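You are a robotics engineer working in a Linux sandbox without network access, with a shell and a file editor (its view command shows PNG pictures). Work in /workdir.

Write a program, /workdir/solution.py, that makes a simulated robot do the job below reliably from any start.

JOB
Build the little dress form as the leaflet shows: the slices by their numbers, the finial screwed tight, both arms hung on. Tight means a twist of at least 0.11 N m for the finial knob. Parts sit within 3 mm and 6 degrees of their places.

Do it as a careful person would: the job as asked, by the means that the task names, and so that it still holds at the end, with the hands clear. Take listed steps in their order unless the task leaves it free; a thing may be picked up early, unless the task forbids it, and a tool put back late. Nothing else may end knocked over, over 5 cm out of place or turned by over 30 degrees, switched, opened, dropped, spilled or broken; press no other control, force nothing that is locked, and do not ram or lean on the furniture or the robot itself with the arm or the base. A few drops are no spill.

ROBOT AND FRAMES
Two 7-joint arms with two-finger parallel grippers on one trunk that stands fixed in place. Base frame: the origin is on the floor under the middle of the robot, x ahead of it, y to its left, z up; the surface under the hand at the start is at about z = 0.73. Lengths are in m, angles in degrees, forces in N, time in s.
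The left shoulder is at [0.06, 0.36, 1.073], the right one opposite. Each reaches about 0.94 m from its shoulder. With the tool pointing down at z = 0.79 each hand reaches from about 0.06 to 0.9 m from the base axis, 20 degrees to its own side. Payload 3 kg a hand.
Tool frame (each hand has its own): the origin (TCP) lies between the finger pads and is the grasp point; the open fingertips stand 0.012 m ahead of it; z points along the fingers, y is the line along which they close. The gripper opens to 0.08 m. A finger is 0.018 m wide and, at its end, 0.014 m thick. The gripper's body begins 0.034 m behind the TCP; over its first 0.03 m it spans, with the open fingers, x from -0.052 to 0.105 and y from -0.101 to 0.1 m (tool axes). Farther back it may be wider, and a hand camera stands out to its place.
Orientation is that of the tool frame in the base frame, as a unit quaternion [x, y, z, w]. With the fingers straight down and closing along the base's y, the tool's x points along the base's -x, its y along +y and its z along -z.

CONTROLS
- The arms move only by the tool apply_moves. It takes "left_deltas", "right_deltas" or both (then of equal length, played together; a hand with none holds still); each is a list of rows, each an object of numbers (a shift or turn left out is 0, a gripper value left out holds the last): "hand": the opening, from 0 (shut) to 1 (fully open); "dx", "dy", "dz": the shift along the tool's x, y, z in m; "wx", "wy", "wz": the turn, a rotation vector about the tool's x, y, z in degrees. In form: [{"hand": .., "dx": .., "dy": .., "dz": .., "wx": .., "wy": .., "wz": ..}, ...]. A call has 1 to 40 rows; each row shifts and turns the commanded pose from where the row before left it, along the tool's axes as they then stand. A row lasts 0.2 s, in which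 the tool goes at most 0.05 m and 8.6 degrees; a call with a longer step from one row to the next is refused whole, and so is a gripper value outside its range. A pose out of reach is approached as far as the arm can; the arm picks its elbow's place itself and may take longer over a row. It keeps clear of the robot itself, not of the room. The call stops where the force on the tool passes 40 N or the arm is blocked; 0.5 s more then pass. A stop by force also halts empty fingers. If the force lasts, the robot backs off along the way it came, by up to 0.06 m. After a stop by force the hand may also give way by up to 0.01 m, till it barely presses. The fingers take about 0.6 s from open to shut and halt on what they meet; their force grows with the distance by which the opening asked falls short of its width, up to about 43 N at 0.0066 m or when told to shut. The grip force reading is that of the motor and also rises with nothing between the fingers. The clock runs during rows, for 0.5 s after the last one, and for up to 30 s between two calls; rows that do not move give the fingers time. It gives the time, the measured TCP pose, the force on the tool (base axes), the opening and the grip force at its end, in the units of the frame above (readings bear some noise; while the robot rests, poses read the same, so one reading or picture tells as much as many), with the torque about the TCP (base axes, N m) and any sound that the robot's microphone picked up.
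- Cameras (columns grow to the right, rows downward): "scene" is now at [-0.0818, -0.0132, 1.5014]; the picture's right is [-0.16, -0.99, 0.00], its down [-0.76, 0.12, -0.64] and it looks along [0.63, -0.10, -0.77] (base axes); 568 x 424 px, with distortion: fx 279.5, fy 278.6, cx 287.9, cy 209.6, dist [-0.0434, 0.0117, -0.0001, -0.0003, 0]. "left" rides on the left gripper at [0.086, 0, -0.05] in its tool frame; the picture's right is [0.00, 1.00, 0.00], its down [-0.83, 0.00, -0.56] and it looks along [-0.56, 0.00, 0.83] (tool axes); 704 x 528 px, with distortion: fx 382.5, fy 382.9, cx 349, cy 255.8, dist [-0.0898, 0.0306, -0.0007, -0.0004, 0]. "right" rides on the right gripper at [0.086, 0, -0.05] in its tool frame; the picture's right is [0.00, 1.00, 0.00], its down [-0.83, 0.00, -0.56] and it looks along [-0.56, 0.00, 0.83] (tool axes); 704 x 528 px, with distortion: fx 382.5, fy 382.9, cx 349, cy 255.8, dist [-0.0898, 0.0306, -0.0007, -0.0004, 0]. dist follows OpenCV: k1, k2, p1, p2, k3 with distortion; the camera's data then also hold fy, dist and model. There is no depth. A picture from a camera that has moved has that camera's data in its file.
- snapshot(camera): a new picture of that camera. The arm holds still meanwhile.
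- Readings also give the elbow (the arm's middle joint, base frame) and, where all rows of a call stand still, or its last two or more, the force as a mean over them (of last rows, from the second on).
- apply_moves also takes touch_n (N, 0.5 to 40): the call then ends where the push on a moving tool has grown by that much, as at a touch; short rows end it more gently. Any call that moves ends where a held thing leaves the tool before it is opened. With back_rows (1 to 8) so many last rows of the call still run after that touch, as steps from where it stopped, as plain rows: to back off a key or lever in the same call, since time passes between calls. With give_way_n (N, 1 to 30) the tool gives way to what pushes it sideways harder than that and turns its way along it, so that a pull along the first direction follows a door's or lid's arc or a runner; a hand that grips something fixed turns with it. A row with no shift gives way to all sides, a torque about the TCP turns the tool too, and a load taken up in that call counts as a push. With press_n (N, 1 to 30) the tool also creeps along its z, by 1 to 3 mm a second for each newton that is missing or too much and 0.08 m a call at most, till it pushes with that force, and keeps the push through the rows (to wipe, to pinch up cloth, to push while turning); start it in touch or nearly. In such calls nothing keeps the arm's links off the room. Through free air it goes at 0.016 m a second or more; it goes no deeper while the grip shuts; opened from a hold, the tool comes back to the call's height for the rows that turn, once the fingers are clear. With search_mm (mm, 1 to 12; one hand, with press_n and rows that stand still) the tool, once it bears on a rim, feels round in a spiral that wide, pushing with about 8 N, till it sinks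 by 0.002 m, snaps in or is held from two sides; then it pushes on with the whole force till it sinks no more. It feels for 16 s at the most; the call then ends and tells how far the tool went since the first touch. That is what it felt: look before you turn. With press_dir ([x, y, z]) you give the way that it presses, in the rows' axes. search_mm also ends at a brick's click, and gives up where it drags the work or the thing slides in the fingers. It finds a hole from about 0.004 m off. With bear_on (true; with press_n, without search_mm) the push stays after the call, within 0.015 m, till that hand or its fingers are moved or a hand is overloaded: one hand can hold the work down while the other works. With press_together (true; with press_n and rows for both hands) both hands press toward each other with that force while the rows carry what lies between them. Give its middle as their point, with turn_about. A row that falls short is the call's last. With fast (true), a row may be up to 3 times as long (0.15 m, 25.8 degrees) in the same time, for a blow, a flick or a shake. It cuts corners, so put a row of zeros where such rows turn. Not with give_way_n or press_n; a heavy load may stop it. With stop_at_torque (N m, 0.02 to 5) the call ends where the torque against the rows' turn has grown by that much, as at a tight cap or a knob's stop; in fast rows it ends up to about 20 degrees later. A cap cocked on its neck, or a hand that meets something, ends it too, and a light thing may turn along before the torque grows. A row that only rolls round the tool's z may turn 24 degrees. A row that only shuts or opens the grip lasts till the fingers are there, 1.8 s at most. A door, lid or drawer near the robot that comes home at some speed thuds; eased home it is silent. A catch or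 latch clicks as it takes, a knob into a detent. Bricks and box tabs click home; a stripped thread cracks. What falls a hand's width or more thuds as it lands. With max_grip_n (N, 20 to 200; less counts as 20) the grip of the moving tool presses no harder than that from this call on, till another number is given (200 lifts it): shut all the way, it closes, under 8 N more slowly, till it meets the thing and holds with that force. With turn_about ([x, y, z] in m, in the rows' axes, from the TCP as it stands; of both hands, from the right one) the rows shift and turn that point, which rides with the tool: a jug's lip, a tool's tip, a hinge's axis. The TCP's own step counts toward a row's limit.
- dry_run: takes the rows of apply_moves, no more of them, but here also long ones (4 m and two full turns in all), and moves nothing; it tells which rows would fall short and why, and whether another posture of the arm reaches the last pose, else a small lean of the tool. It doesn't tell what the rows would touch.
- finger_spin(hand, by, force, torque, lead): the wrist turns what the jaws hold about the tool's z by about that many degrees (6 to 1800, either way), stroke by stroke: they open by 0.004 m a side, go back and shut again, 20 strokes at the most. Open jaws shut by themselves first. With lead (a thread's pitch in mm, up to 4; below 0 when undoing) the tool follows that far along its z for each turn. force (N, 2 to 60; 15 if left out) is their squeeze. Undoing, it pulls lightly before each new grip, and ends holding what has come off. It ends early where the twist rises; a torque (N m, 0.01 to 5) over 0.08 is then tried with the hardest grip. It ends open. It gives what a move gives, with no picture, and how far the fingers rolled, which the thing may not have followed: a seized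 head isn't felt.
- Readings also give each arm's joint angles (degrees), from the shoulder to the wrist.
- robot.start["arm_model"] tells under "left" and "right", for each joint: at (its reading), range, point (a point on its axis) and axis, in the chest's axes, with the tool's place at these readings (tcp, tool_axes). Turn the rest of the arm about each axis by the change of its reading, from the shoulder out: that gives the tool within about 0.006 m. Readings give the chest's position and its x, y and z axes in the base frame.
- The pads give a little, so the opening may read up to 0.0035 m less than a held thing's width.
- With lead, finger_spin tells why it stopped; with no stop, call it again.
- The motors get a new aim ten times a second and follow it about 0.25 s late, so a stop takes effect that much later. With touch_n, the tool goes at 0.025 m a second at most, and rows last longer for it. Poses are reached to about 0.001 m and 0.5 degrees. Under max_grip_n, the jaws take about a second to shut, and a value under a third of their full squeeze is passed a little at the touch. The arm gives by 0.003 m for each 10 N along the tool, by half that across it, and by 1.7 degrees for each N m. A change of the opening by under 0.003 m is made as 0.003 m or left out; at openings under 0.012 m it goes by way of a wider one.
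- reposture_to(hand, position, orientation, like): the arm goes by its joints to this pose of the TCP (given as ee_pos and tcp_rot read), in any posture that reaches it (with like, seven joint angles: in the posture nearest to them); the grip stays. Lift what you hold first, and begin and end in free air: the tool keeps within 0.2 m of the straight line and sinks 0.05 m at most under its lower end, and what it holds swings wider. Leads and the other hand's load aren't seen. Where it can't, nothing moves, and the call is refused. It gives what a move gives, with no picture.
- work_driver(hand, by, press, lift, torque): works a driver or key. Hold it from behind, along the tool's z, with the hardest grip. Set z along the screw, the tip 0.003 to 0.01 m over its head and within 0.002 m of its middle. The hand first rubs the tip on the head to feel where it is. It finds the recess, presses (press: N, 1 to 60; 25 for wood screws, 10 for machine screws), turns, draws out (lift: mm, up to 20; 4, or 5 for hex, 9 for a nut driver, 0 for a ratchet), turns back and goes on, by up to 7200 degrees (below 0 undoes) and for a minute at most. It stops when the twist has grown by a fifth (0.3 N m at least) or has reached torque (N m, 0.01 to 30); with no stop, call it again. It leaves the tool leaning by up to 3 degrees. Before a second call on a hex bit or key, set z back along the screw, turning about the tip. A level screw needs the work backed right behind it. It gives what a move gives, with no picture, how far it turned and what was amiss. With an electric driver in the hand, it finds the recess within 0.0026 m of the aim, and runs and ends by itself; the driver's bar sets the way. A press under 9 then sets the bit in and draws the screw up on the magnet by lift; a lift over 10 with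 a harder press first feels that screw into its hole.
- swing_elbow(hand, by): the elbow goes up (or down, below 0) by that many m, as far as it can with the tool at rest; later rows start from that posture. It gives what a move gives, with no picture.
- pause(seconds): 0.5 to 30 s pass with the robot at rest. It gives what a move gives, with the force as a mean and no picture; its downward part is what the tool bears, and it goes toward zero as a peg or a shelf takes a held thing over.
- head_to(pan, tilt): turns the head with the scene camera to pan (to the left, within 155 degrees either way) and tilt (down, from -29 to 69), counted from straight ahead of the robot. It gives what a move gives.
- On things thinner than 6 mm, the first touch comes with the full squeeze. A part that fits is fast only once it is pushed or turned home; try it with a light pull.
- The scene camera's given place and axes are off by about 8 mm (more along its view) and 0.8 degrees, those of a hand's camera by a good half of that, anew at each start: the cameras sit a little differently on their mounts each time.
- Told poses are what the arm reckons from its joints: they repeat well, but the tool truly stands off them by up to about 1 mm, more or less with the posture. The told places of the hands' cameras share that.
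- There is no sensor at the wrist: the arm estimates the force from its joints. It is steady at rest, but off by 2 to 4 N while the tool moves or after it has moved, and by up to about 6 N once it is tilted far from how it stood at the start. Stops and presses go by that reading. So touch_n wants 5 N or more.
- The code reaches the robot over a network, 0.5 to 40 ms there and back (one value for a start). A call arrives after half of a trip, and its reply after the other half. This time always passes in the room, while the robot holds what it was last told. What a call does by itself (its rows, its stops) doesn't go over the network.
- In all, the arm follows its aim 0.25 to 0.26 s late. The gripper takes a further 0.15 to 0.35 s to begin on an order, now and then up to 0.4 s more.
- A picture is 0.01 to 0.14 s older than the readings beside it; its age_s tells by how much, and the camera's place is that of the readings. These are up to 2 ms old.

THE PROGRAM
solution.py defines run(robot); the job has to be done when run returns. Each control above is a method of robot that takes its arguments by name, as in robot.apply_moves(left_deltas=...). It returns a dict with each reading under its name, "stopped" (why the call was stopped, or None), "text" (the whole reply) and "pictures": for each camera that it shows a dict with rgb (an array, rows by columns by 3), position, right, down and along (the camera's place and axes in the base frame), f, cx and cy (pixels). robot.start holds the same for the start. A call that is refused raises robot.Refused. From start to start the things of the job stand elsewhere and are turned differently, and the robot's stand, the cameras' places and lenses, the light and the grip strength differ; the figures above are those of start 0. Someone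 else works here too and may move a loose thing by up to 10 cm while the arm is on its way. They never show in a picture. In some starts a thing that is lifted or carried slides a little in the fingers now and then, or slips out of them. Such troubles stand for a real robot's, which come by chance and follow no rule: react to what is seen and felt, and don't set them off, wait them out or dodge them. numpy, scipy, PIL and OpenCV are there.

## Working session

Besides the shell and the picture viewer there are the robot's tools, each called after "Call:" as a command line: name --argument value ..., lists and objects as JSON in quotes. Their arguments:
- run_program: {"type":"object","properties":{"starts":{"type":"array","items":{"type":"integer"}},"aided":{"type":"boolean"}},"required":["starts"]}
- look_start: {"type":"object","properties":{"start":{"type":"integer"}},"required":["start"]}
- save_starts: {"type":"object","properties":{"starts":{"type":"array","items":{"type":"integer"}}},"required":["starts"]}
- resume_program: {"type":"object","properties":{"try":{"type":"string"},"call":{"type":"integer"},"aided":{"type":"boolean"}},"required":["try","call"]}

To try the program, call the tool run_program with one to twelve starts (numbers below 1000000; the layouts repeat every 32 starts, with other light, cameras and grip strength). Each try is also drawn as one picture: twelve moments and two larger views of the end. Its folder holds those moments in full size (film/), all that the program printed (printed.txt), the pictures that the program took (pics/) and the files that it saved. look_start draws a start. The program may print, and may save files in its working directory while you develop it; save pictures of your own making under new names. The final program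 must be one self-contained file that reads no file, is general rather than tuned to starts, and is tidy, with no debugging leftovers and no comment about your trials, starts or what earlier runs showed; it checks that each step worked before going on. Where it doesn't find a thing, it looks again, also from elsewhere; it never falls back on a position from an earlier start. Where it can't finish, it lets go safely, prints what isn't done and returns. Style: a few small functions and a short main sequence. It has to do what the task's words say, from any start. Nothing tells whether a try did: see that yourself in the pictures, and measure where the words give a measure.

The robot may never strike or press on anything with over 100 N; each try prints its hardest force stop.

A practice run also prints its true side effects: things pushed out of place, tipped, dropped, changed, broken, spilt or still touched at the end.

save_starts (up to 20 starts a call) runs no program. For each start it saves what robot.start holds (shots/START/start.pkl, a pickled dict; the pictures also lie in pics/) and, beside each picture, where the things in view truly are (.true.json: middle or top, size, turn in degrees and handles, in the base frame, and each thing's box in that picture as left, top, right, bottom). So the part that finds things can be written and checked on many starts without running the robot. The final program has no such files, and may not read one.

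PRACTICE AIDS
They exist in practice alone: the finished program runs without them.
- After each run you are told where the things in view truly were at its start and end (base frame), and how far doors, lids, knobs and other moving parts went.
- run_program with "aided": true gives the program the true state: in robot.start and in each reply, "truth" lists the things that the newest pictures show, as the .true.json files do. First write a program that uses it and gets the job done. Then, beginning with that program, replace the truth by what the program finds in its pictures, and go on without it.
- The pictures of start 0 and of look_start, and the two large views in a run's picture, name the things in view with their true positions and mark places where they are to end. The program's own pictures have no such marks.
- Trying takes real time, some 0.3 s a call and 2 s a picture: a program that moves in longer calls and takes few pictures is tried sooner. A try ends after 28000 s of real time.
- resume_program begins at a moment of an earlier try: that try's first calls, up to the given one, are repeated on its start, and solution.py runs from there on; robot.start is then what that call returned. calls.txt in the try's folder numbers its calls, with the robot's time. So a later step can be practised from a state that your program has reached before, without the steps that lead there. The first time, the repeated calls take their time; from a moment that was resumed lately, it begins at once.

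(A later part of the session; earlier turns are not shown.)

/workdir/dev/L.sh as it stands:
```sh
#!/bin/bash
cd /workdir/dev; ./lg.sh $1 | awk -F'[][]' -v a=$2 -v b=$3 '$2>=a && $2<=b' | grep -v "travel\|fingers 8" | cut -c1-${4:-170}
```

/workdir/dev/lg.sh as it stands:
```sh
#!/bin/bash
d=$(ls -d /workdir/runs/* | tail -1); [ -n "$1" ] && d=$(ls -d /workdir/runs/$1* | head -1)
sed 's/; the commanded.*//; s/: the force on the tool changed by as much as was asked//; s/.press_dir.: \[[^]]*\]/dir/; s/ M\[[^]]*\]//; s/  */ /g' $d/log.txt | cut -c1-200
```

```bash
cd /workdir/dev; cat z_dev.py e_full.py e8.py; cat pv.py; cat core.py | head -120; ./L.sh 052_start112 505 600
```

```text
# ================================================================ dev wrapper
import pickle, os, time, sys, json, traceback
np.set_printoptions(suppress=True, precision=2, linewidth=220)
T0 = time.time(); LOG = open("log.txt", "w"); NOW = dict(n=0, truth={}, room=None, t=0)
def log(*a): print("[%d]" % NOW["n"], *a, file=LOG, flush=True)
def six(a, b, m=np.zeros(3)): a, b = unstretched(a, m), unstretched(b, m); return np.r_[(apply(a, m) - apply(b, m)) * 1e3, np.degrees(unscrew(a @ inv(b))[3:])].round(2)
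KEY = {'neck': 'form neck', 'disc': 'neck disc', 'stand': 'dress form stand', 'first arm': 'form arm', 'second arm': 'form arm', 'leaflet': 'dress form leaflet'}
def tdiff(name, pose):
    c = [t for t in NOW["truth"].get("last", []) if t["name"].startswith(KEY.get(name, name))]
    if not c or pose is None: return ""
    m = apply(pose, SHAPES[name].middle); t = min(c, key=lambda t: norm(m - t["centre"]))
    return "T %s yaw %.1f tilt %.1f/%s" % (((m - t["centre"]) * 1e3).round(1), wrap(heading(pose[:3, 0]) - t["yaw"]), angle(pose[:3, 2], UP), t["tilt"])
class Proxy:
    def __init__(s, r): s.r, s.start, s.Refused = r, r.start, r.Refused
    def __getattr__(s, k):
        def f(**kw):
            NOW["n"] += 1
            try: r = getattr(s.r, k)(**kw)
            except s.r.Refused as e: NOW["n"] -= 1; log("REFUSED", k, str(e)[:300]); raise
            if k == "snapshot": NOW["truth"]["last"] = r.get("truth") or []; NOW["pic"] = r["pictures"][kw["camera"]]
            NOW["t"] = r.get("time", NOW["t"])
            x = [l[:260] for l in r["text"].split("\n") if l and not l.startswith(("right_", "left_", "chest", "head", "time", "stops so", "left joints", "right joints"))]
            if x and k != "snapshot": log("  ", k, " | ".join(x))
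            return r
        return f
def wrapf(name, after=None, before=None, cls=None):
    f = getattr(cls, name) if cls else globals()[name]
    def g(*a, **k):
        if before: before(*a, **k)
        r = f(*a, **k)
        if after: after(r, *a, **k)
        return r
    setattr(cls, name, g) if cls else globals().__setitem__(name, g)
def F(h): return "F%s M%s gap %.1f/%.0f" % (np.array(h.reply[h.side + "_ft_force"]), np.array(h.reply[h.side + "_wrist_torque"]), h.gap * 1e3, h.reply[h.side + "_grip_force"])
wrapf("move", lambda r, h, *g, **k: log("  move", h.side[0], {a: b for a, b in k.items() if a not in ("step", "rest")}, "err", six(h.pose, g[-1] if g else h.aim), F(h)), cls=Hand)
wrapf("fingers", lambda r, h, gap, **k: log("  fingers %.0f" % (gap * 1e3), k, F(h)) if gap < .079 else None, cls=Hand)
wrapf("travel", lambda r, room, h, q: log("  travel", h.side[0], q.round(), "dq %.1f" % abs(h.joints - q).max(), "t %.0f" % NOW["t"]))
def state(room): return dict(n=NOW["n"], places=dict(room.places), board=room.board, floor=room.floor, extra={k: v for k, v in room.__dict__.items() if k not in ("places", "board", "floor", "hands", "robot")},
    hands=[{k: v for k, v in h.__dict__.items() if k not in ("robot", "reply")} for h in room.hands])
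def save_view(v, h):
    os.makedirs("v", exist_ok=True); p = dict(NOW["pic"]); p["rgb"] = cv2.imencode(".png", p["rgb"])[1]
    pickle.dump(dict(pic=p, pose=v.pose, cast=v.cast, side=h.side, tool=h.pose, gap=h.gap, state=plain(state(NOW["room"])), truth=NOW["truth"]["last"]), open("v/%d.pkl" % NOW["n"], "wb"))
def plain(s):
    for h in s["hands"]: h["grip"] = h["grip"] and tuple(h["grip"])
    return s
wrapf("look", lambda v, h: save_view(v, h), cls=Hand)
DEPTH = [0]
def _s(*a, **k): DEPTH[0] += 1
def _e(r, kind, *a, **k): DEPTH[0] -= 1; log("  search", kind, "%.2f" % r[0], tdiff(kind, r[1]))
wrapf("search", _e, _s)
wrapf("judge", lambda r, kind, pose, *a, **k: DEPTH[0] or log("  judge", kind, "%.2f" % r[0], six(r[1], pose, SHAPES[kind].middle), tdiff(kind, r[1])))
def gd(r): return "%s w%.0f tilt %.0f cost %.2f" % (r.hand.side, r.grip.width * 1e3, np.degrees(np.arcsin((r.pose @ r.grip.pose)[2, 0])), r.cost + r.grip.cost)
wrapf("take", None, lambda room, name, r: log("TAKE", name, gd(r)))
wrapf("put_down", None, lambda room, r: log("PUT", r.pose[:3, 3], gd(r)))
wrapf("hunt", None, lambda room, name: log("HUNT", name))
wrapf("spin", lambda r, h, **k: log("  spin", r, repr(h.stopped), F(h)), cls=Hand)
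wrapf("push_on", lambda r, h, way: log("HEIGHT", ((h.pose - way[2])[:3, 3] * 1e3).round(1)))
wrapf("drop_on", lambda r, h, way: log("HEIGHT", ((h.pose - way[2])[:3, 3] * 1e3).round(1)))
wrapf("is_seated", lambda r, room, name, *a: log("SEATED", name, r))
wrapf("see_hold", lambda r, h, *v: log("  hold", (unscrew(h.hold @ h.grip.pose) * [1e3, 1e3, 1e3, 57.3, 57.3, 57.3]).round(2)))
def mark(tag):
    log("MARK", tag, "real %.0f" % (time.time() - T0)); pickle.dump(plain(state(NOW["room"])), open("state_%d.pkl" % NOW["n"], "wb"))
def restore(room, path):
    s = pickle.load(open(path, "rb")); room.places, room.board, room.floor = s["places"], s["board"], s["floor"]; room.__dict__.update(s["extra"])
    for h, d in zip(room.hands, s["hands"]): h.__dict__.update(d); h.grip = h.grip and Grip(*h.grip)
    NOW["n"] = s.get("n", 42)
def start(robot, path=None):
    robot = Proxy(robot); room = NOW["room"] = Room(robot)
    if path: restore(room, path)
    return robot, room
_assume = Hand.assume
def _a(h, q, *a):
    q0 = h.joints
    try: _assume(h, q, *a)
    except Exception:
        log("ASSUME FAIL from", q0, "want", q.round(1), "got", h.joints, "stopped", h.stopped, six(h.pose, h.forward(q)[2])); raise
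Hand.assume = _a

def guarded(f):
    def g(robot):
        try: f(robot)
        except Exception:
            log(traceback.format_exc()); print("EXC", repr(sys.exc_info()[1])[:200], "call", NOW["n"])
    return g
wrapf("refit", lambda r, kind, pose, *a, **k: (DEPTH.__setitem__(0, DEPTH[0] - 1), log("  refit", kind, "%.2f" % r[0], "s %.3f" % np.linalg.det(r[1]), six(r[1], pose, SHAPES[kind].middle), tdiff(kind, r[1]))), _s)
wrapf("slack", lambda r, *a: log("SLACK", r and ((r[0] * 1e3).round(1), round(r[1], 1))))
wrapf("see_from_side", lambda r, room, h: log("  sidehold", (unscrew(h.hold @ h.grip.pose) * [1e3, 1e3, 1e3, 57.3, 57.3, 57.3]).round(2)))
wrapf("push", None, lambda room, name: log("PRINT PUSH", name))
wrapf("clings", lambda r, h: r and log("PRINT CLINGS"))

_init = Room.__init__
def _i(s, robot): _init(s, robot); NOW["room"] = s
Room.__init__ = _i
def _p(room, step): log("STEP", [k for k, v in STEPS.items() if v is step], "t %.0f" % NOW["t"])
wrapf("persist", lambda r, room, step: mark("done"), _p)
_print = print
def print(*a, **k):
    if "file" not in k: log("PRINT", *a)
    if "file" in k or not str(a[0]).startswith("Trouble"): _print(*a, **k)
_run = run
@guarded
def run(robot): _run(Proxy(robot))

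@guarded
def run(robot):
    if robot.start["time"] == 0: return _run(Proxy(robot))
    path, first = open("/workdir/dev/resume.txt").read().split("\n")[:2]
    robot, room = start(robot, "/workdir/runs/" + path)
    for step in list(STEPS)[list(STEPS).index(first):]: persist(room, STEPS[step])
    persist(room, stand_clear)
from core import *
ims=[]
for a in sys.argv[1:]:
    run,ns=a.split(':')
    for n in ns.split(','):
        d=loadv(run,int(n)); im=np.ascontiguousarray(d['v'].rgb[...,::-1]).astype(np.uint8); cv2.putText(im,n+' '+d['side'],(8,30),0,1,(255,255,255),2); ims.append(im)
mont(ims,min(3,len(ims)),600)
import glob,os,pickle,time,sys
_files=[f for f in sorted(glob.glob('/workdir/src/[a-y]_*.py'))]
exec(compile(''.join(open(f).read() for f in _files),'all','exec'))
from mont import mont
np.set_printoptions(suppress=True,precision=2,linewidth=200)
def overlay(v,items,size=None,zoom=None,screens=(),out=600):
    """items: list of (shape,pose[,color])"""
    pts=[v.project(apply(it[1],v.outline(it[0],it[1],screens)[0])) for it in items]
    allp=np.concatenate(pts) if sum(map(len,pts)) else np.array([[0,0],[700,520.]])
    c=(allp.min(0)+allp.max(0))/2; s=size or np.ptp(allp,axis=0).max()*1.15+16; k=out/s
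    A=np.array([[k,0,out/2-k*c[0]],[0,k,out/2-k*c[1]]])
    im=cv2.warpAffine(np.ascontiguousarray(v.rgb[...,::-1]).clip(0,255).astype(np.uint8),A,(out,out),flags=cv2.INTER_CUBIC)
    for it,p in zip(items,pts):
        for q in p: cv2.circle(im,tuple(int(round(x*8)) for x in A@np.r_[q,1]),8,it[2] if len(it)>2 else (255,255,0),-1,cv2.LINE_AA,3)
    return im
def tpose(t,name=None):
    sh=SHAPES[name]
    return shift(*t['centre'])@turn('z',t['yaw'])@shift(*-sh.middle)
def diff(a,b,shape=None):
    m=np.zeros(3) if shape is None else shape.middle
    return np.r_[(apply(a,m)-apply(b,m))*1e3,np.degrees(unscrew(a@inv(b))[3:])]
def tcp(l,h):
    T=shift(*l[h+'_ee_pos']); T[:3,:3]=Rotation.from_quat(l[h+'_tcp_rot']).as_matrix(); return T
def hand_view(h,pic,l,corr=np.eye(4)):
    T=placed(told_pose(pic)@inv(MOUNT),np.array(l[h+'_ee_pos'])); g=l[h+'_finger_gap']/2
    return View(pic,T@MOUNT@corr,None,[(FINGER,T@turn('z',a)@shift(y=g)) for a in (0,180)])
KEY={'neck':'form neck','disc':'neck disc','stand':'dress form stand','arm':'form arm','board':'green work','leaflet':'dress form leaflet'}
def tr(truth,n): return [t for t in truth if t['name'].startswith(KEY.get(n,n))]
STARTS=[1,4,5,8,9,11,15,16,20,25,26,28]
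def old_survey(s):
    out,truth=pickle.load(open(f'/workdir/runs/007_start{s}/survey.pkl','rb')); C=pickle.load(open('/workdir/dev/cal.pkl','rb'))[s]
    V=[hand_view(*o,C[o[0]+'c']) for o in out[1:]]; sv=View(out[0][1],told_pose(out[0][1])); B=C['leftB']
    sv.pose=B@inv(fit(SHAPES['board'],find_board([sv]),[sv],(20,20,10,1,1,2))[0])@sv.pose
    for W in (V[:5],V[5:],[sv]):
        c=colour_cast(W,B)
        for v in W: v.cast=c
    return sv,V,B,truth
def loadv(run,n):
    d=pickle.load(open(sorted(glob.glob(f'/workdir/runs/{run}*/v/{n}.pkl'),key=len)[0],'rb')); p=d['pic']; p['rgb']=cv2.imdecode(p['rgb'],1)
    d['v']=View(p,d['pose'],d['cast'],[(FINGER,d['tool']@turn('z',a)@shift(y=d['gap']/2)) for a in (0,180)])
    d['hand']=d['state']['hands'][d['side']=='right']; d['places']=d['state']['places']
    return d
def mkhand(side):
    h=Hand.__new__(Hand); Arm.__init__(h,1 if side=='left' else -1); h.side=side; h.gap=.08; h.load=None; h.joints=h.rest; return h
def mkroom():
    R=Room.__new__(Room); R.hands=[mkhand('left'),mkhand('right')]; R.places,R.mounted,R.tried,R.begun={},[],Counter(),set(); return R
def load_room(run,n):
    f=sorted(glob.glob(f'/workdir/runs/{run}*/state_{n}.pkl'),key=len); s=pickle.load(open(f[0],'rb')) if f else loadv(run,n)['state']; room=mkroom()
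    room.places,room.board,room.floor=s['places'],s['board'],s['floor']; room.__dict__.update(s['extra'])
    for h,d in zip(room.hands,s['hands']): h.__dict__.update(d); h.grip=h.grip and Grip(*h.grip)
    return room
def calls(run): return sorted(int(f[:-4]) for f in os.listdir(sorted(glob.glob(f'/workdir/runs/{run}*/v'),key=len)[0]))
def load_survey(run):
    C=calls(run); H=next(h for h in (loadv(run,n)['state']['hands'] for n in C[8:]) if h[1]['cast'] is not None); V=[]; T={}
    for n in C:
        d=loadv(run,n)
        if d['state']['hands'][1]['cast'] is not None and d['state']['floor']<.8: break
        h=H[d['side']=='right']; v=d['v']; v.pose=d['tool']@h['mount']; v.cast=h['cast']; V.append(v); T.update({t['name']:t for t in d['truth']})
    return V,d['state']['board'],list(T.values())
def why(S,h,g,pose=None):
    R=S.room; pose=S.poses[0] if pose is None else pose; tool=pose@g.pose
    tools=[st@g.pose for st in way_to(S.name,pose)]; boxes=hand_boxes(min(g.width+PLAY,.08)); o={}
    for n,P in R.places.items():
        b=np.c_[apply(P,SHAPES[n].points),np.full(len(SHAPES[n].points),0 if n==S.name else SHAPES[n].spacing)]; fl=R.floor; R.floor=0
        c=[R.hand_clearance(t,boxes,b) for t in tools]; R.floor=fl
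        if min(c)<.008: o[n]=(np.array(c)*1e3).round(1)
    q,st=h.postures(tools)
    return 'z%s floor %.1f %s IK %s arm %s'%(tool[:3,2].round(2),1e3*R.hand_clearance(tools[-1],boxes,np.zeros((0,4))),o,q is not None,q is not None and round(1e3*R.arm_clearance(h.forward(q[-1]),S.others)))
[505] fingers 0 {'max_grip_n': 20} F[-1.5 1.6 2.5] gap 28.3/19
[506] move l {} err [-0.32 0.49 0.21 0.05 -0.15 -0.17] F[-1.5 2. 1.7] gap 28.1/21
[508] judge shoulder 0.51 [-0.32 -0.83 0.49 0.01 0.01 1.82] T [-0.6 -1.4 1. ] yaw -2.8 tilt 0.0/0
[508] judge shoulder 0.53 [0.39 0.5 0.51 0.01 0.01 0.11] T [ 0.1 -0. 1. ] yaw 0.5 tilt 0.0/0
[508] judge shoulder 0.48 [ 0.9 1.15 0.52 -0. 0.01 -2.77] T [0.5 0.7 1. ] yaw 2.6 tilt 0.0/0
[508] SLACK None
[509] fingers 44 {} F[-1.5 1.5 2.2] gap 44.2/0
[510] move l {} err [-0.1 -0.5 -0.6 0.03 -0.05 -0.13] F[-2.6 2.4 1.2] gap 44.2/0
[510] TAKE first arm right w22 tilt -22 cost 1.02
[520] judge first arm 0.68 [ 0.54 -1.49 -0.01 -2. -0.14 0.33] T [-0.5 -0.5 -0.9] yaw -0.1 tilt 3.6/3
[520] judge first arm 0.41 [-0.45 -1.96 0.29 -1.83 -0.48 -4.68] T [ 4.2 0.5 -0.7] yaw 24.9 tilt 3.4/3
[520] judge first arm 0.41 [ 0.59 -1.09 0.99 -1.11 -0.05 1.74] T [ 9.5 5.5 -0.1] yaw 61.3 tilt 2.7/3
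[520] judge first arm 0.34 [ 0.49 -1.28 0.42 -1.87 -0.08 -0.69] T [10.9 11. -0.9] yaw 88.8 tilt 3.5/3
[520] judge first arm 0.10 [ 0.43 -0.89 0.24 -2.13 0.01 0.46] T [ 9.4 17.1 -1.2] yaw 119.9 tilt 3.7/3
[520] judge first arm 0.13 [ 0.59 -1.27 0.38 -1.61 -0.17 -1.12] T [ 5.4 20.9 -1.1] yaw 148.4 tilt 3.2/3
[520] judge first arm 0.11 [ 0.52 -1.66 -0.04 -1.38 -0.31 -0.49] T [-0.3 22.1 -1.6] yaw 179.0 tilt 3.0/3
[520] judge first arm 0.10 [ 0.11 -1.77 0.31 -1.29 -0.06 2.17] T [-6.5 20.5 -1.1] yaw -148.3 tilt 2.9/3
[520] judge first arm 0.09 [ 0.36 -0.74 0.61 -1.96 -0.31 -0.14] T [-10.4 17.4 -0.7] yaw -120.6 tilt 3.5/3
[520] judge first arm 0.24 [ 0.44 -0.96 0.55 -1.57 -0.29 -1.34] T [-11.9 11.5 -0.6] yaw -91.8 tilt 3.1/3
[520] judge first arm 0.47 [ 0.17 -0.88 1.02 -1.24 -0.34 -2.26] T [-10.7 5.9 0. ] yaw -62.8 tilt 2.8/3
[520] judge first arm 0.43 [ 1.57 -2.34 0.04 -1.61 0.16 6.2 ] T [-5.2 0.2 -0.9] yaw -24.3 tilt 3.2/3
[521] fingers 36 {} F[-0.5 -0.2 -0.3] gap 36.0/0
[522] move r {} err [-0.05 0.29 0.14 0.07 -0.06 0.12] F[-0.2 -0.3 0.4] gap 36.0/0
[523] move r {'touch_n': 8} err [-0.09 -0.16 -0.12 0.07 -0.06 0.12] F[ 1.6 -1.2 -1.3] gap 36.0/0
[524] fingers 0 {'max_grip_n': 30} F[ 1.4 -0.5 -1. ] gap 17.0/28
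[525] move r {} err [-0.15 -0.41 -0.16 0.07 -0.06 0.12] F[0. 0.5 0.3] gap 17.0/28
[527] judge first arm 0.57 [ 0.01 0.45 -0.53 0.68 -0.03 -0.06] T [ 0.4 -0.5 -1.2] yaw -0.2 tilt 2.9/2
[527] hold [0.14 0.09 0.25 0.1 0.61 0.15]
[533] judge first arm 0.30 [-0.24 0.09 0.08 0.16 0.06 -0.52] T [ 0.5 0.2 -1.1] yaw -1.1 tilt 0.3/1
[533] refit first arm 0.31 s 0.849 [-0.33 0.1 0.12 0.03 0.21 -0.3 ] T [ 0.4 0.2 -1.1] yaw -1.3 tilt 0.3/1
[533] hold [0.14 0.09 0.25 0.1 0.61 0.15]
[533] PRINT Trouble: the first arm is not in the fingers
[535] fingers 0 {} F[0.4 1.6 0.3] gap 17.0/28
[535] PUT [ 0.62 -0.43 0.83] right w22 tilt -20 cost 0.98
[541] judge first arm 0.59 [ 0.02 0.22 0.02 0.02 0. -0.04] T [-0.5 -0.7 -1.6] yaw -0.2 tilt 0.7/1
[541] hold [0.32 0.11 0.17 0.11 0.64 0.18]
[542] move r {} err [-0.08 -0.08 -0.14 0.27 0.04 -0.11] F[0.3 0.1 0.3] gap 17.0/28
[543] apply_moves stopped in row 3 (right hand)
[543] move r {'touch_n': 6} err [ 0.02 -0.28 1.26 0.27 0.02 -0.27] F[0.2 0.2 0.8] gap 17.0/27
[544] fingers 36 {} F[0. 0.1 0.6] gap 36.0/0
[545] move r {} err [-0.23 0.02 -0.04 -0.3 -0.02 -0.02] F[ 0.5 -0.1 -1.6] gap 36.0/0
[547] judge first arm 0.03 [-0.11 -0.03 -0.01 0.63 0.4 0.61] T [-7.1 25.1 43.8] yaw 0.4 tilt 0.6/0
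[547] judge first arm 0.02 [-0.42 0.42 -0.55 -1.41 -0.17 -0.86] T [ 6.6 25.6 43.3] yaw -1.1 tilt 1.7/0
[549] HUNT first arm
[557] judge first arm 0.70 [-0.25 -0.08 0.51 -0.47 -0.07 0.28] T [-0.1 0.3 -0.5] yaw 0.2 tilt 0.5/0
[557] judge first arm 0.40 [-1.02 -0.37 -0.08 -0.68 -0.44 -3.75] T [ 4.9 1.6 -1.1] yaw 26.1 tilt 0.8/0
[557] judge first arm 0.18 [-0.42 -0.45 -0.37 -0.22 -0.3 -1.44] T [ 9.6 5.7 -1.4] yaw 58.5 tilt 0.4/0
[557] judge first arm 0.27 [-0.33 -0.63 -0.08 -0.29 -0.23 -2.27] T [11.3 11.2 -1.1] yaw 87.6 tilt 0.4/0
[557] judge first arm 0.18 [ 0.08 -0.89 0.22 -0.29 -0.22 -4.21] T [10.2 16.6 -0.8] yaw 115.7 tilt 0.4/0
[557] judge first arm 0.17 [-0.35 -0.13 0.17 -0.34 -0.24 0.13] T [ 5.6 21.6 -0.9] yaw 150.0 tilt 0.4/0
[557] judge first arm 0.25 [-0.59 -0.31 0.47 -0.14 -0.1 1.22] T [-0.4 22.9 -0.6] yaw -178.9 tilt 0.2/0
[557] judge first arm 0.14 [-1.15 -0.77 0.48 -0.08 -0.14 4.93] T [-6.6 20.9 -0.5] yaw -145.2 tilt 0.2/0
[557] judge first arm 0.12 [ 1.06 -1.58 -0.17 1.57 1.39 0.7 ] T [-8.6 16. -1.2] yaw -119.4 tilt 2.1/0
[557] judge first arm 0.17 [ 1.34 -0.04 0.62 1.12 2.13 -6.9 ] T [-9.9 11.8 -0.4] yaw -97.0 tilt 2.4/0
[557] judge first arm 0.26 [ 0.31 -0.59 1.01 0.14 0.8 -0.18] T [-9.4 5.5 -0. ] yaw -60.3 tilt 0.8/0
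[557] judge first arm 0.44 [ 0.05 -0.15 0.93 -0.55 0.14 1.73] T [-5.5 1.8 -0.1] yaw -28.4 tilt 0.6/0
[564] judge shoulder 0.11 [ 0.65 -0.14 -0.18 -0. -0. -0.32] T [ 0.8 -0.3 0.8] yaw -19.9 tilt 0.0/0
[564] judge shoulder 0.14 [ 0.46 -0.46 -0.28 0. 0.01 0.22] T [ 0.6 -0.6 0.7] yaw -14.3 tilt 0.0/0
[564] judge shoulder 0.18 [-0.47 2.72 1.11 -0.02 -0.01 1.72] T [-0.3 2.7 2.1] yaw -7.8 tilt 0.0/0
[564] judge shoulder 0.56 [-0.13 -0.26 -0.4 0.04 -0. 4.09] T [-0. -0.3 0.6] yaw -0.5 tilt 0.0/0
[564] judge shoulder 0.57 [-0.04 -0.32 -0.46 0.04 -0. -0.82] T [ 0. -0.3 0.5] yaw -0.4 tilt 0.0/0
[564] judge shoulder 0.56 [ 0.04 -0.37 -0.51 0.03 0. -5.72] T [ 0.1 -0.4 0.5] yaw -0.3 tilt 0.0/0
[564] judge shoulder 0.10 [ 0.25 -1.94 -0.97 0. -0.01 0.13] T [ 0.2 -1.9 0. ] yaw 10.6 tilt 0.0/0
[564] judge shoulder 0.09 [ 0.79 0.42 -0.21 -0. 0. 0.91] T [0.7 0.5 0.8] yaw 16.4 tilt 0.0/0
[564] judge shoulder 0.09 [ 0.96 1.38 0.35 0. 0. -0.15] T [0.9 1.4 1.3] yaw 20.3 tilt 0.0/0
[564] SLACK None
[564] TAKE first arm right w22 tilt -10 cost 0.54
[572] judge first arm 0.69 [ 0.59 0.03 -0.1 -0.46 0.11 -0.12] T [ 0.5 0.4 -0.6] yaw 0.1 tilt 0.9/0
[572] judge first arm 0.43 [-0.17 -0.31 0.42 -0.25 -0.02 -4.06] T [ 5.5 1.6 -0.1] yaw 26.1 tilt 0.7/0
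[572] judge first arm 0.17 [ 0.81 0.43 0.36 -0.12 0.18 2.41] T [10.6 6.5 -0.2] yaw 62.6 tilt 0.6/0
[572] judge first arm 0.18 [ 0.61 -0.07 0.41 -0.28 0.17 -1.32] T [11.9 11.7 -0.2] yaw 88.9 tilt 0.8/0
[572] judge first arm 0.12 [ 0.51 0.11 0.18 -0.19 0.17 0.89] T [10.3 17.6 -0.5] yaw 121.1 tilt 0.7/0
[572] judge first arm 0.12 [ 0.6 -0.09 0.15 -0.11 0.05 -0.42] T [ 6.2 21.5 -0.5] yaw 149.8 tilt 0.6/0
[572] judge first arm 0.13 [ 0.65 -0.07 0.15 -0.17 -0.01 -0.46] T [ 0.5 23.1 -0.6] yaw 179.7 tilt 0.6/0
[572] judge first arm 0.12 [ 0.47 -0.37 -0.14 -0.16 0.15 0.95] T [-5.4 21.2 -0.8] yaw -148.9 tilt 0.6/0
[572] judge first arm 0.10 [ 0.4 0.12 0.15 -0.62 -0.05 1.06] T [-9.6 17.5 -0.5] yaw -118.8 tilt 1.1/0
[572] judge first arm 0.10 [ 0.56 -0.46 1.06 0.47 0.04 2.45] T [-10.9 11.3 0.4] yaw -87.4 tilt 0.0/0
[572] judge first arm 0.16 [ 0.45 0.17 0.1 -0.32 0.01 -1.08] T [-9.5 6.2 -0.5] yaw -60.9 tilt 0.8/0
[572] judge first arm 0.35 [ 0.73 -0.05 0.43 -0.16 0.11 1.05] T [-5. 1.8 -0.1] yaw -28.8 tilt 0.6/0
[573] fingers 36 {} F[ 1.2 0.8 -0.3] gap 35.5/0
[574] move r {} err [-0.21 -0.04 0.66 0.29 -0.09 0.27] F[ 1.4 0.8 -0.2] gap 35.5/0
[575] move r {'touch_n': 8} err [-0.54 -0.05 0.06 -0.11 -0.03 0.1 ] F[0.7 0.6 0.5] gap 35.5/0
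[576] fingers 0 {'max_grip_n': 30} F[ 1.7 0.5 -0.1] gap 17.0/29
[577] move r {} err [-0.51 0.36 -0.04 -0.11 -0.01 0.26] F[1.3 0.1 1.2] gap 17.0/28
[579] judge first arm 0.64 [-0.3 0.14 -0.78 -0.05 0.1 0.02] T [ 0. 0.8 -1.1] yaw 0.1 tilt 1.1/0
[579] hold [0.4 0.14 0.88 0.15 0.06 0.21]
[585] judge first arm 0.25 [-0.12 0.09 -0.12 -0.44 -0.23 -0.61] T [ 0. 0.4 -1.4] yaw -1.0 tilt 0.5/1
[585] refit first arm 0.25 s 0.834 [-2.19 1.65 2.31 4.6 5.99 3.3 ] T [-2.1 1.9 1.1] yaw 1.7 tilt 7.6/1
[585] hold [0.4 0.14 0.88 0.15 0.06 0.21]
[585] PRINT Trouble: the first arm is not in the fingers
[587] fingers 0 {} F[-0.2 0.1 1.6] gap 17.0/28
[587] PUT [ 0.62 -0.43 0.83] right w22 tilt -10 cost 0.53
[593] judge first arm 0.66 [-0. 0.07 -0.13 -0.34 0.04 -0.01] T [ 0.1 0.5 -1.2] yaw -0.2 tilt 0.3/1
[593] hold [ 0.74 0.16 1. 0.19 -0.27 0.22]
[594] move r {} err [ 0.06 0.14 -0.19 -0.25 0.08 -0.06] F[1.2 1.4 0. ] gap 17.0/28
[595] apply_moves stopped in row 2 (right hand)
[595] move r {'touch_n': 6} err [ 0.16 0.14 16.41 -0.25 0.06 -0.22] F[1.8 0.2 1.1] gap 17.0/28
[596] fingers 36 {} F[1.7 0.1 1.1] gap 36.0/0
[597] move r {} err [-0.78 -0.36 0.41 0.23 0.11 0.26] F[1.2 0. 1.1] gap 36.0/0
[599] judge first arm 0.04 [-0.8 -0.57 0.44 -0.63 0.17 -1.03] T [-8.4 25.5 44.7] yaw -0.8 tilt 0.5/3
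[599] judge first arm 0.04 [-0.31 1.77 0.05 -0.83 0.07 -0.88] T [ 6.1 28. 44.3] yaw -0.7 tilt 0.6/3
```

```bash
cd /workdir/dev; python3 pv.py 052_start112:527,533,585,645,707,768; grep -n "judge first arm\|refit first arm\|TAKE" ../runs/052_start112/log.txt | awk -F'[][]' '$2>=640' | grep -B3 -A1 "refit\|TAKE" | cut -c1-150 | tail -50
```

```text
843:[645]   judge first arm 0.28 [-0.07 -0.06  0.06  0.09 -0.01 -0.62] T [ 0.4 -0.  -1.8] yaw -1.2 tilt 0.1/1
844:[645]   refit first arm 0.27 s 0.848 [-0.3  -0.36  0.07  0.16 -0.31 -2.53] T [ 0.2 -0.3 -1.8] yaw -3.1 tilt 0.1/1
850:[653]   judge first arm 0.61 [-0.01  0.06  0.02 -0.05  0.02 -0.02] T [ 0.  -0.3 -1.1] yaw -0.1 tilt 0.4/1
--
874:[677]   judge first arm 0.18 [ 1.39 -0.86  0.43 -0.63  2.02 -6.86] T [-9.8 12.  -0.6] yaw -98.0 tilt 2.1/3
875:[677]   judge first arm 0.26 [ 0.4  -1.42  0.92 -1.34  1.04 -1.24] T [-9.3  5.7 -0.1] yaw -62.3 tilt 1.7/3
876:[677]   judge first arm 0.36 [-0.99 -0.34  1.19 -2.71 -0.2  -3.09] T [-6.5  2.6  0.2] yaw -34.2 tilt 2.7/3
889:[684] TAKE first arm right w22 tilt -33 cost 1.45
892:[693]   judge first arm 0.48 [ 0.35 -0.44 -0.72 -1.04 -0.07 -0.06] T [ 0.2  0.3 -1. ] yaw -0.3 tilt 3.6/3
--
901:[693]   judge first arm 0.38 [ 0.3   0.57 -0.46 -1.08 -0.28 -2.99] T [-11.4  12.5  -1.3] yaw -93.2 tilt 3.7/3
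902:[693]   judge first arm 0.39 [ 0.11  0.09  0.26 -0.16 -0.11 -1.63] T [-10.    6.4  -0.3] yaw -61.9 tilt 2.7/3
903:[693]   judge first arm 0.38 [ 0.47 -0.39  0.15 -0.18  0.04  1.14] T [-5.4  1.8 -0.2] yaw -29.1 tilt 2.7/3
904:[693]   refit first arm 0.51 s 1.000 [ 0.35 -0.32 -0.81 -1.42 -0.09  0.  ] T [ 0.2  0.4 -1.1] yaw -0.2 tilt 4.0/3
910:[700]   judge first arm 0.49 [-0.43  0.83 -0.34  1.6   0.03  0.28] T [-0.3 -0.5 -0.8] yaw -1.9 tilt 2.4/0
913:[707]   judge first arm 0.26 [-0.15  0.14  0.03  0.14  0.12 -0.12] T [ 0.2 -0.1 -1.2] yaw -1.6 tilt 0.4/2
914:[707]   refit first arm 0.25 s 0.837 [-0.88  0.39  0.02 -0.02 -0.3  -0.83] T [-0.6  0.2 -1.3] yaw -2.3 tilt 0.2/2
920:[716]   judge first arm 0.54 [ 0.03  0.25 -0.02  0.35 -0.14 -0.15] T [ 0.  -0.2 -1.1] yaw -2.1 tilt 1.9/4
--
944:[740]   judge first arm 0.17 [ 2.12 -1.07  0.06 -1.47  1.85 -6.28] T [-10.1  11.8  -1. ] yaw -96.4 tilt 2.4/3
945:[740]   judge first arm 0.26 [ 1.13 -1.46  1.   -2.37  0.9  -0.85] T [-9.5  5.7 -0. ] yaw -61.0 tilt 2.5/3
946:[740]   judge first arm 0.35 [ 0.03 -0.77  1.04 -3.11 -0.02 -3.32] T [-6.5  2.2  0. ] yaw -33.5 tilt 3.1/3
959:[747] TAKE first arm right w22 tilt -13 cost 0.62
962:[755]   judge first arm 0.62 [ 0.18  0.04 -0.17 -0.95  0.26 -0.2 ] T [-0.   0.3 -0.7] yaw -0.1 tilt 4.0/3
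--
973:[755]   judge first arm 0.40 [ 0.45 -0.02  0.34 -0.72  0.34  1.68] T [-5.5  1.8 -0.2] yaw -28.3 tilt 3.8/3
979:[762]   judge first arm 0.62 [-0.31  0.23 -0.68  0.52  0.27  0.02] T [ 0.4 -0.1 -1. ] yaw -0.0 tilt 3.6/2
982:[768]   judge first arm 0.28 [-0.02  0.   -0.03 -0.25 -0.   -0.57] T [-0.   0.2 -1.8] yaw -0.9 tilt 0.4/1
983:[768]   refit first arm 0.27 s 0.832 [-2.45  1.63  0.93  1.78  1.98  0.5 ] T [-2.4  1.8 -0.8] yaw 0.2 tilt 2.5/1
989:[776]   judge first arm 0.67 [-0.    0.07 -0.07 -0.12  0.02 -0.11] T [ 0.3  0.3 -1.5] yaw -0.2 tilt 0.4/2
--
1013:[799]   judge first arm 0.19 [ 1.4  -1.45  0.58 -1.46  2.71 -4.77] T [-9.8 11.4 -0.4] yaw -94.9 tilt 3.1/3
1014:[799]   judge first arm 0.27 [ 0.38 -1.29  1.05 -2.53  1.79 -2.86] T [-9.3  5.8  0. ] yaw -63.0 tilt 3.1/3
1015:[799]   judge first arm 0.48 [ 0.08 -1.27  1.42 -3.06  0.96  1.4 ] T [-5.4  1.7  0.4] yaw -28.7 tilt 3.2/3
1028:[806] TAKE first arm right w22 tilt 33 cost 1.32
1031:[814]   judge first arm 0.65 [ 0.22 -0.41 -0.29 -0.38  0.04 -0.26] T [ 0.2 -0.1 -0.5] yaw -0.1 tilt 3.6/3
--
1068:[835]   judge first arm 0.14 [-3.85  2.45 -5.46  1.47  2.26  0.01] T [ 6.3 -3.2 -2.3] yaw -0.3 tilt 13.5/0
1078:[843]   judge first arm 0.07 [-0.18  0.15 -0.03 -0.16 -0.53 -1.95] T [-17.3  20.9  44.8] yaw -2.7 tilt 0.5/2
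1079:[843]   judge first arm 0.05 [ 0.11  0.52  0.05  1.02 -0.14  2.23] T [-24.5   9.4  44.9] yaw 1.5 tilt 1.0/2
1081:[848]   refit first arm 0.57 s 1.000 [-0.35 -0.67 -0.62 -1.23 -1.96  0.65] T [-0.1  0.8 -0.8] yaw 0.1 tilt 2.3/2
1097:[855] TAKE second arm right w22 tilt -22 cost 0.84
```

View /workdir/dev/m.png

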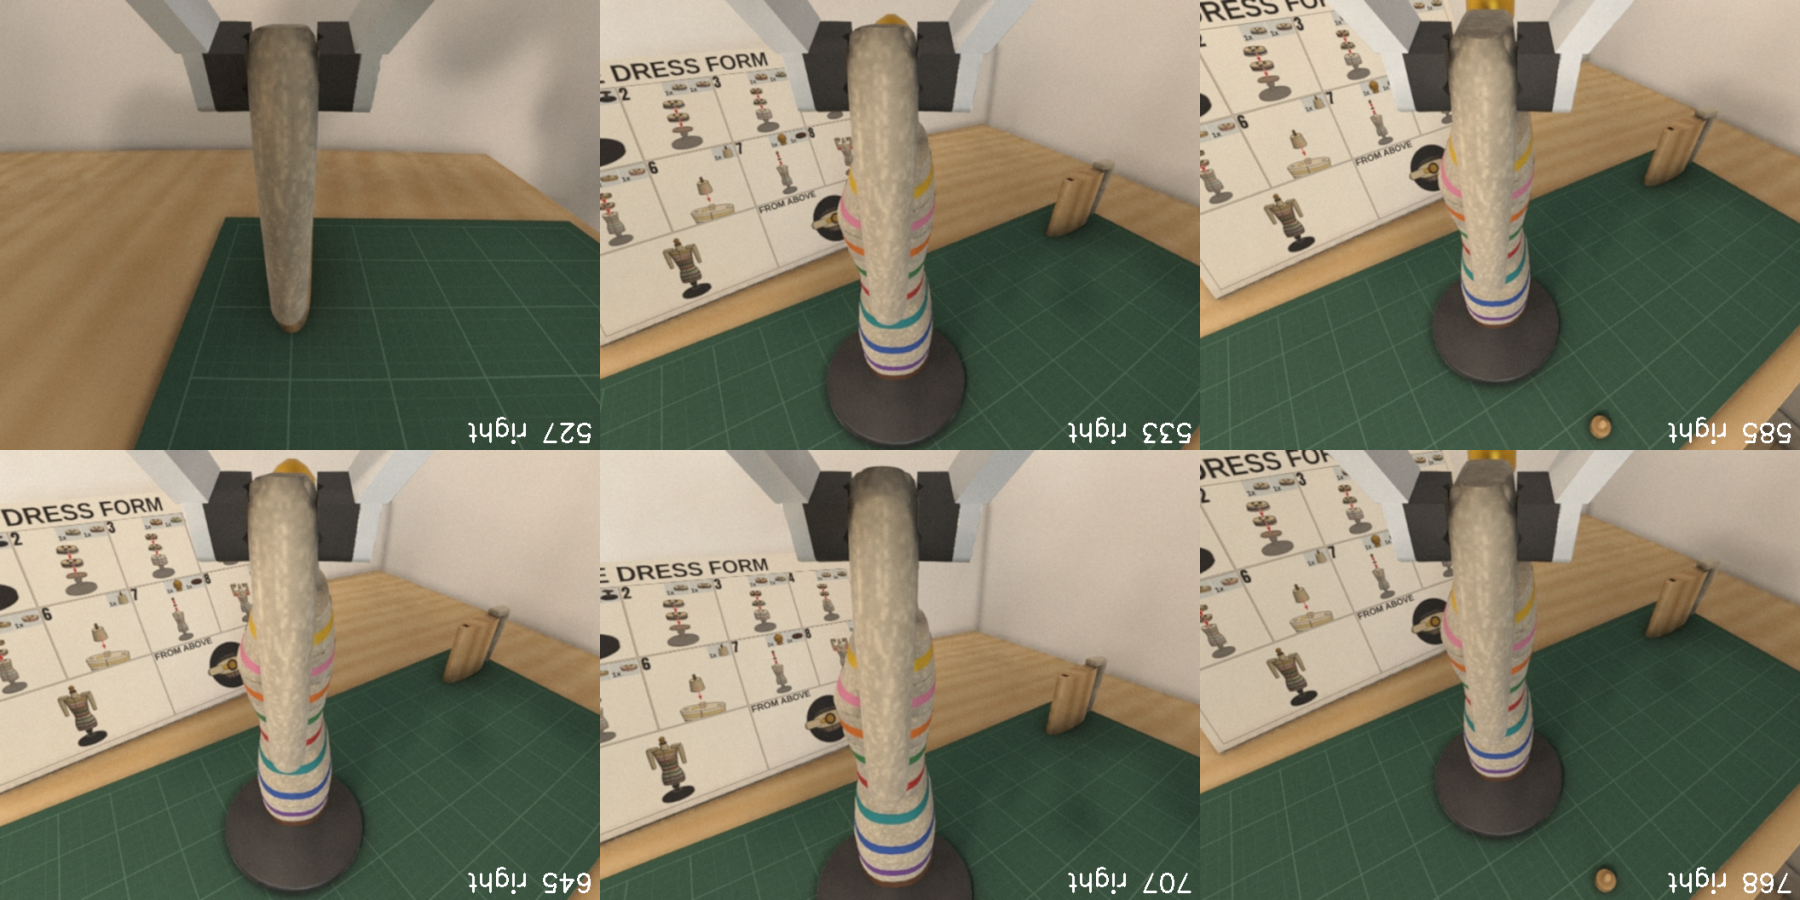

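```bash
cd /workdir/dev; grep -n "STEP" ../runs/052_start120/log.txt | tail -8; ./L.sh 052_start120 525 640 | grep -v "judge finial 0.[0-2]" | head -90
```

```text
351:[239] STEP ['mounting the midriff'] t 366
391:[275] STEP ['mounting the rib'] t 410
432:[312] STEP ['mounting the bust'] t 458
473:[349] STEP ['mounting the shoulder'] t 507
514:[386] STEP ['mounting the neck'] t 566
613:[502] STEP ['mounting the disc'] t 776
649:[536] STEP ['mounting the finial'] t 822
1138:[859] STEP [] t 1375
[525] move l {} err [-0.14 -0.28 -0.03 -0.06 0.05 0.06] F[-2.5 -1.7 2.1] gap 27.6/31
[527] judge disc 0.64 [-0.24 0.18 -0.54 -0.15 0.3 -0.01] T [-0.4 0.1 -0.1] yaw 72.5 tilt 0.5/1
[527] refit disc 0.64 s 0.984 [-0.11 0.08 -0.69 -0.39 0.52 0.01] T [-0.2 -0.1 -0.3] yaw 72.6 tilt 0.8/1
[527] hold [ 0.06 -0.3 0.7 -0.37 0.88 0.03]
[528] move l {} err [ 0.55 -0.08 -0.17 -0.13 -0.16 0.06] F[-3.5 -1. 1.7] gap 27.6/31
[529] move l {'touch_n': 6} err [ 0.65 -0.28 1.13 -0.16 -0.27 0.06] F[-4. 0.1 5.1] gap 27.6/31
[529] HEIGHT [ 0.7 -0.3 -0.9]
[530] fingers 43 {} F[-3.4 -0.7 1.3] gap 42.6/0
[531] move l {} err [-0.15 -0.28 0.13 -0.2 -0.02 0.06] F[-3.9 0.4 -1.5] gap 42.6/0
[533] judge disc 0.01 [-0.54 0.44 -0.05 -0.68 0.49 0.02] T [-5.6 -5.4 44.6] yaw 72.6 tilt 1.0/0
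[533] judge disc 0.01 [-0.55 0.34 1.22 -0.18 2.51 0.01] T [ 2.3 5.9 45.8] yaw 72.6 tilt 2.6/0
[536] refit disc 0.60 s 1.000 [ 0.9 -0.54 -0.54 0.95 1.6 0.06] T [-0.1 -0.4 -0.9] yaw 72.5 tilt 1.9/0
[536] SEATED disc True
[536] MARK done real 2012
[536] STEP ['mounting the finial'] t 822
[536] TAKE finial right w27 tilt 34 cost 6.55
[544] judge finial 0.77 [-0.47 -1.39 0.05 0.03 0.28 -0.56] T [-0.5 0.1 0.6] yaw -95.5 tilt 89.7/90
[544] judge finial 0.77 [-0.01 0.03 0.12 0.01 0.1 -0.06] T [-0.5 0.1 0.3] yaw -94.8 tilt 89.9/90
[544] judge finial 0.44 [ 0.27 0.77 -0.3 0. 0.01 1.2 ] T [-0.2 0.8 -0.1] yaw -101.2 tilt 90.0/90
[544] judge finial 0.38 [-0.05 1.49 -0.29 0.04 -0.04 0.69] T [-0.6 1.5 -0.1] yaw 136.9 tilt 90.1/90
[544] judge finial 0.39 [-0.05 0.07 -0.21 0. 0.21 1.59] T [-0.6 0.1 -0.1] yaw -87.3 tilt 90.2/90
[544] judge finial 0.42 [-0.08 -1.29 -0.46 0.04 0.04 4.18] T [-0.6 -1.3 -0.3] yaw -130.4 tilt 89.9/90
[544] judge finial 0.45 [-0.15 -0.85 -0.2 0.01 0.03 3.63] T [-0.7 -0.8 -0. ] yaw -112.8 tilt 90.0/90
[544] judge finial 0.78 [-0.23 0. 0.05 -0.04 -0.17 -2.38] T [-0.7 0. 0.2] yaw -92.6 tilt 77.7/90
[544] judge finial 0.39 [-0.48 0.89 0.01 -0.01 -0. 0.21] T [-1. 0.9 0.1] yaw -70.1 tilt 77.5/90
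[544] judge finial 0.35 [-0.15 1.4 -0.42 -0.01 -0.04 -1.17] T [-0.6 1.4 -0.3] yaw -51.4 tilt 77.5/90
[544] judge finial 0.32 [ 1.91 -0.56 0.07 0.01 -0.05 -1.71] T [ 1.4 -0.5 0.2] yaw 68.1 tilt 77.5/90
[544] judge finial 0.32 [ 1.47 -0.26 0.03 0. 0.05 0.09] T [ 1. -0.2 0.2] yaw 89.7 tilt 77.5/90
[544] judge finial 0.30 [-1.07 -1.94 -0.39 0.18 0.01 3.7 ] T [-1.6 -1.9 -0.3] yaw -166.7 tilt 77.3/90
[544] judge finial 0.32 [-1.3 -1.78 -0.22 0.08 0.06 -1.73] T [-1.8 -1.8 -0.1] yaw -152.0 tilt 77.4/90
[544] judge finial 0.51 [-0.13 -0.94 -0.15 0.07 -0.01 7.26] T [-0.6 -0.9 -0. ] yaw -123.4 tilt 77.5/90
[544] judge finial 0.48 [-0.33 -0.63 -0.2 -0. -0.01 1.41] T [-0.8 -0.6 -0.1] yaw -108.9 tilt 77.5/90
[544] judge finial 0.35 [-0.4 -0.8 -0.07 0.01 -0. -0.18] T [-1.2 0.1 3.6] yaw -90.5 tilt 0.0/90
[544] TAKE finial right w27 tilt 32 cost 6.23
[549] judge finial 0.77 [ 0.26 -0.11 0.21 -0.07 -0.78 0.01] T [-0.5 -0.1 0.4] yaw -92.7 tilt 78.5/90
[549] judge finial 0.82 [0.19 0.06 0.19 0.01 0.1 2.16] T [-0.3 -0.1 0.3] yaw -88.9 tilt 89.9/90
[549] judge finial 0.53 [ 0.46 0.42 -0.17 0. 0.06 -2.8 ] T [ 0. 0.3 -0. ] yaw -91.8 tilt 89.9/90
[549] judge finial 0.35 [ 0.24 1.42 -0.3 0.02 -0.02 2.95] T [-0.2 1.3 -0.1] yaw 142.1 tilt 90.0/90
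[549] judge finial 0.30 [-0.05 1.7 -0.26 0.13 -0.11 -7.36] T [-0.5 1.6 -0.1] yaw 139.4 tilt 90.2/90
[549] judge finial 0.36 [ 0.01 -0.1 0.04 -0. -0.19 5.4 ] T [-0.4 -0.2 0.2] yaw 94.4 tilt 89.8/90
[549] judge finial 0.44 [ 0.21 -1.23 -0.41 0.04 0.06 7.85] T [-0.2 -1.4 -0.3] yaw -117.8 tilt 89.9/90
[549] judge finial 0.49 [ 0.31 -1.13 -0.42 -0.01 -0.01 -3.01] T [-0.1 -1.3 -0.3] yaw 38.0 tilt 90.0/90
[549] judge finial 0.73 [-0.04 0.05 0.23 -0.02 -0.22 -0.14] T [-0.5 -0.1 0.4] yaw -92.9 tilt 77.7/90
[549] judge finial 0.47 [ 0.09 0.51 -0.18 -0.05 -0.04 -6.03] T [-0.3 0.4 -0. ] yaw -78.5 tilt 77.5/90
[549] judge finial 0.36 [ 0.18 1.24 -0.52 0.02 -0. 1.11] T [-0.3 1.1 -0.4] yaw -51.7 tilt 77.5/90
[549] judge finial 0.33 [ 1.97 -0.65 0.22 -0.03 -0.07 0.6 ] T [ 1.5 -0.8 0.4] yaw 67.9 tilt 77.4/90
[549] judge finial 0.35 [-0.99 -1.97 -0.33 0.12 -0. 4.82] T [-1.4 -2.1 -0.2] yaw -168.0 tilt 77.4/90
[549] judge finial 0.32 [-0.95 -1.69 -0.17 0.06 0.03 0.65] T [-1.4 -1.8 -0. ] yaw -152.1 tilt 77.4/90
[549] judge finial 0.48 [-0.13 -1.02 -0.06 0.02 -0.04 6.04] T [-0.6 -1.2 0.1] yaw -126.9 tilt 77.5/90
[549] judge finial 0.48 [ 0.03 -0.61 -0.08 0. -0.03 1.46] T [-0.4 -0.8 0.1] yaw -111.3 tilt 77.5/90
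[549] judge finial 0.34 [ 0.12 -1.85 0.15 -0. 0.01 0.43] T [-0.7 -1.1 3.9] yaw -92.3 tilt 0.0/90
[549] TAKE finial right w27 tilt 40 cost 6.48
[554] judge finial 0.84 [-0.18 0.07 0.11 0.02 0.36 0.47] T [-0.4 -0. 0.5] yaw -89.8 tilt 89.5/90
[554] judge finial 0.84 [0.01 0.03 0.16 0.01 0.11 0.1 ] T [-0.4 -0. 0.3] yaw -90.0 tilt 89.9/90
[554] judge finial 0.48 [ 0.2 0.71 -0.28 0.01 -0.03 -1.86] T [-0.2 0.6 -0.1] yaw 114.0 tilt 90.0/90
[554] judge finial 0.36 [-0.13 1.46 -0.34 0.07 -0.05 0.19] T [-0.6 1.4 -0.2] yaw 145.0 tilt 90.1/90
[554] judge finial 0.31 [ 1.89 -0.49 0.08 -0.04 -0.08 -1.29] T [ 1.5 -0.6 0.2] yaw 64.9 tilt 89.9/90
[554] judge finial 0.32 [ 0.91 -0.22 0.13 -0.01 -0.05 0.16] T [ 0.5 -0.3 0.3] yaw 87.0 tilt 89.9/90
[554] judge finial 0.38 [-0.16 -1.25 -0.49 0.03 0.03 5.13] T [-0.6 -1.3 -0.3] yaw -133.1 tilt 90.0/90
[554] judge finial 0.51 [-0.08 -0.75 -0.23 0.02 0.06 4.11] T [-0.5 -0.8 -0.1] yaw -101.4 tilt 89.9/90
[554] judge finial 0.76 [-0.26 -0.03 -0.19 -0.02 -0.09 -1.75] T [-0.7 -0.1 -0.1] yaw -91.8 tilt 77.6/90
[554] judge finial 0.36 [-0.75 0.97 0.03 0.02 0.05 3.03] T [-1.2 0.9 0.2] yaw -67.2 tilt 77.5/90
[554] judge finial 0.35 [-0.34 1.38 -0.36 0.02 -0.02 -0.35] T [-0.8 1.3 -0.2] yaw -50.5 tilt 77.5/90
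[554] judge finial 0.32 [ 1.94 -0.6 -0.08 0.02 0.02 -0.97] T [ 1.5 -0.7 0.1] yaw 69.0 tilt 77.5/90
[554] judge finial 0.47 [-0.32 -1.22 -0.35 0.05 0.02 3.1 ] T [-0.7 -1.3 -0.2] yaw -127.1 tilt 77.5/90
[554] judge finial 0.47 [-0.32 -0.73 -0.34 0.02 0.06 1.22] T [-0.7 -0.8 -0.2] yaw -108.8 tilt 77.4/90
[554] judge finial 0.31 [-0.07 -1.1 -0.07 0.02 0.03 -0.08] T [-0.6 -0.6 3.6] yaw -90.2 tilt 0.0/90
[555] fingers 41 {} F[ 1.7 1.6 -0.6] gap 40.6/0
[556] move r {} err [ 0.48 -0.33 -0.05 -0.1 -0.04 0.11] F[ 1.2 2. -1.5] gap 40.6/0
[557] move r {'touch_n': 8} err [-0.42 0.27 -0.35 -0.1 -0.04 0.11] F[ 2.3 0.6 -1.9] gap 40.6/0
[558] fingers 0 {'max_grip_n': 30} F[ 2.3 0.6 -1.7] gap 29.3/31
[559] move r {} err [-0.52 0.17 0.15 -0.1 -0.04 0.11] F[ 1.6 0.5 -2.9] gap 29.3/31
[561] judge finial 0.56 [-0.55 -0.49 0.01 0.02 -0.12 0.04] T [0. 0.4 0.9] yaw 152.7 tilt 90.0/90
[561] refit finial 0.69 s 1.006 [-1.23 -0.31 0.88 -0.05 0.32 0.43] T [-0.7 0.5 1.8] yaw 106.1 tilt 89.5/90
[561] hold [ 0.48 -0.85 -1.19 0.46 0.13 -0.02]
[561] PUT [0.55 0.15 0.75] right w27 tilt 11 cost 5.73
[562] reposture_to heard: thud | stopped (right hand): the held thing left the tool
[562] ASSUME FAIL from [-6.4 60.7 30.8 78.2 18.2 47.9 75.6] want [-6.4 30.7 30.8 78.2 18.2 47.9 75.6] got [-6.4 35.7 30.9 78. 18. 47.9 75.8] stopped stopped (right hand):
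[562] PRINT Trouble: the right arm did not get to its posture
[564] fingers 0 {} F[ 2.2 2. -3.8] gap 0.0/20
[565] HUNT finial
[573] search finial 0.68 T [-0.4 -0.4 0.1] yaw 93.2 tilt 76.8/77
[573] judge finial 0.57 [-0.27 -0.39 0.2 0.37 -0.17 -1.45] T [-0.7 -0.8 0.4] yaw 88.3 tilt 89.6/77
[573] judge finial 0.40 [ 0.51 -0.17 0.72 -0.06 0.01 -4.07] T [ 0.1 -0.6 0.9] yaw -73.2 tilt 90.1/77
[573] judge finial 0.35 [ 1.02 -0.05 0.48 0.09 0.02 -7.42] T [ 0.6 -0.5 0.6] yaw 123.1 tilt 89.9/77
[573] judge finial 0.34 [ 2.31 -0.03 0.07 0.19 0.11 -4.16] T [ 1.9 -0.5 0.2] yaw 142.3 tilt 89.8/77
[573] judge finial 0.30 [ 2.85 0.62 0.14 0.05 0.05 -5.96] T [2.4 0.2 0.3] yaw 152.9 tilt 89.9/77
[573] judge finial 0.32 [3.25 1.7 0.01 0.01 0.05 1.74] T [2.8 1.3 0.2] yaw -169.9 tilt 90.0/77
[573] judge finial 0.40 [ 3.04 2.02 0.3 -0.02 0.04 -2.4 ] T [2.6 1.6 0.5] yaw -132.0 tilt 90.0/77
[573] judge finial 0.30 [-2.64 -1.91 -0.14 -0.06 0.05 1.22] T [-3.1 -2.3 0. ] yaw -102.3 tilt 89.9/77
```

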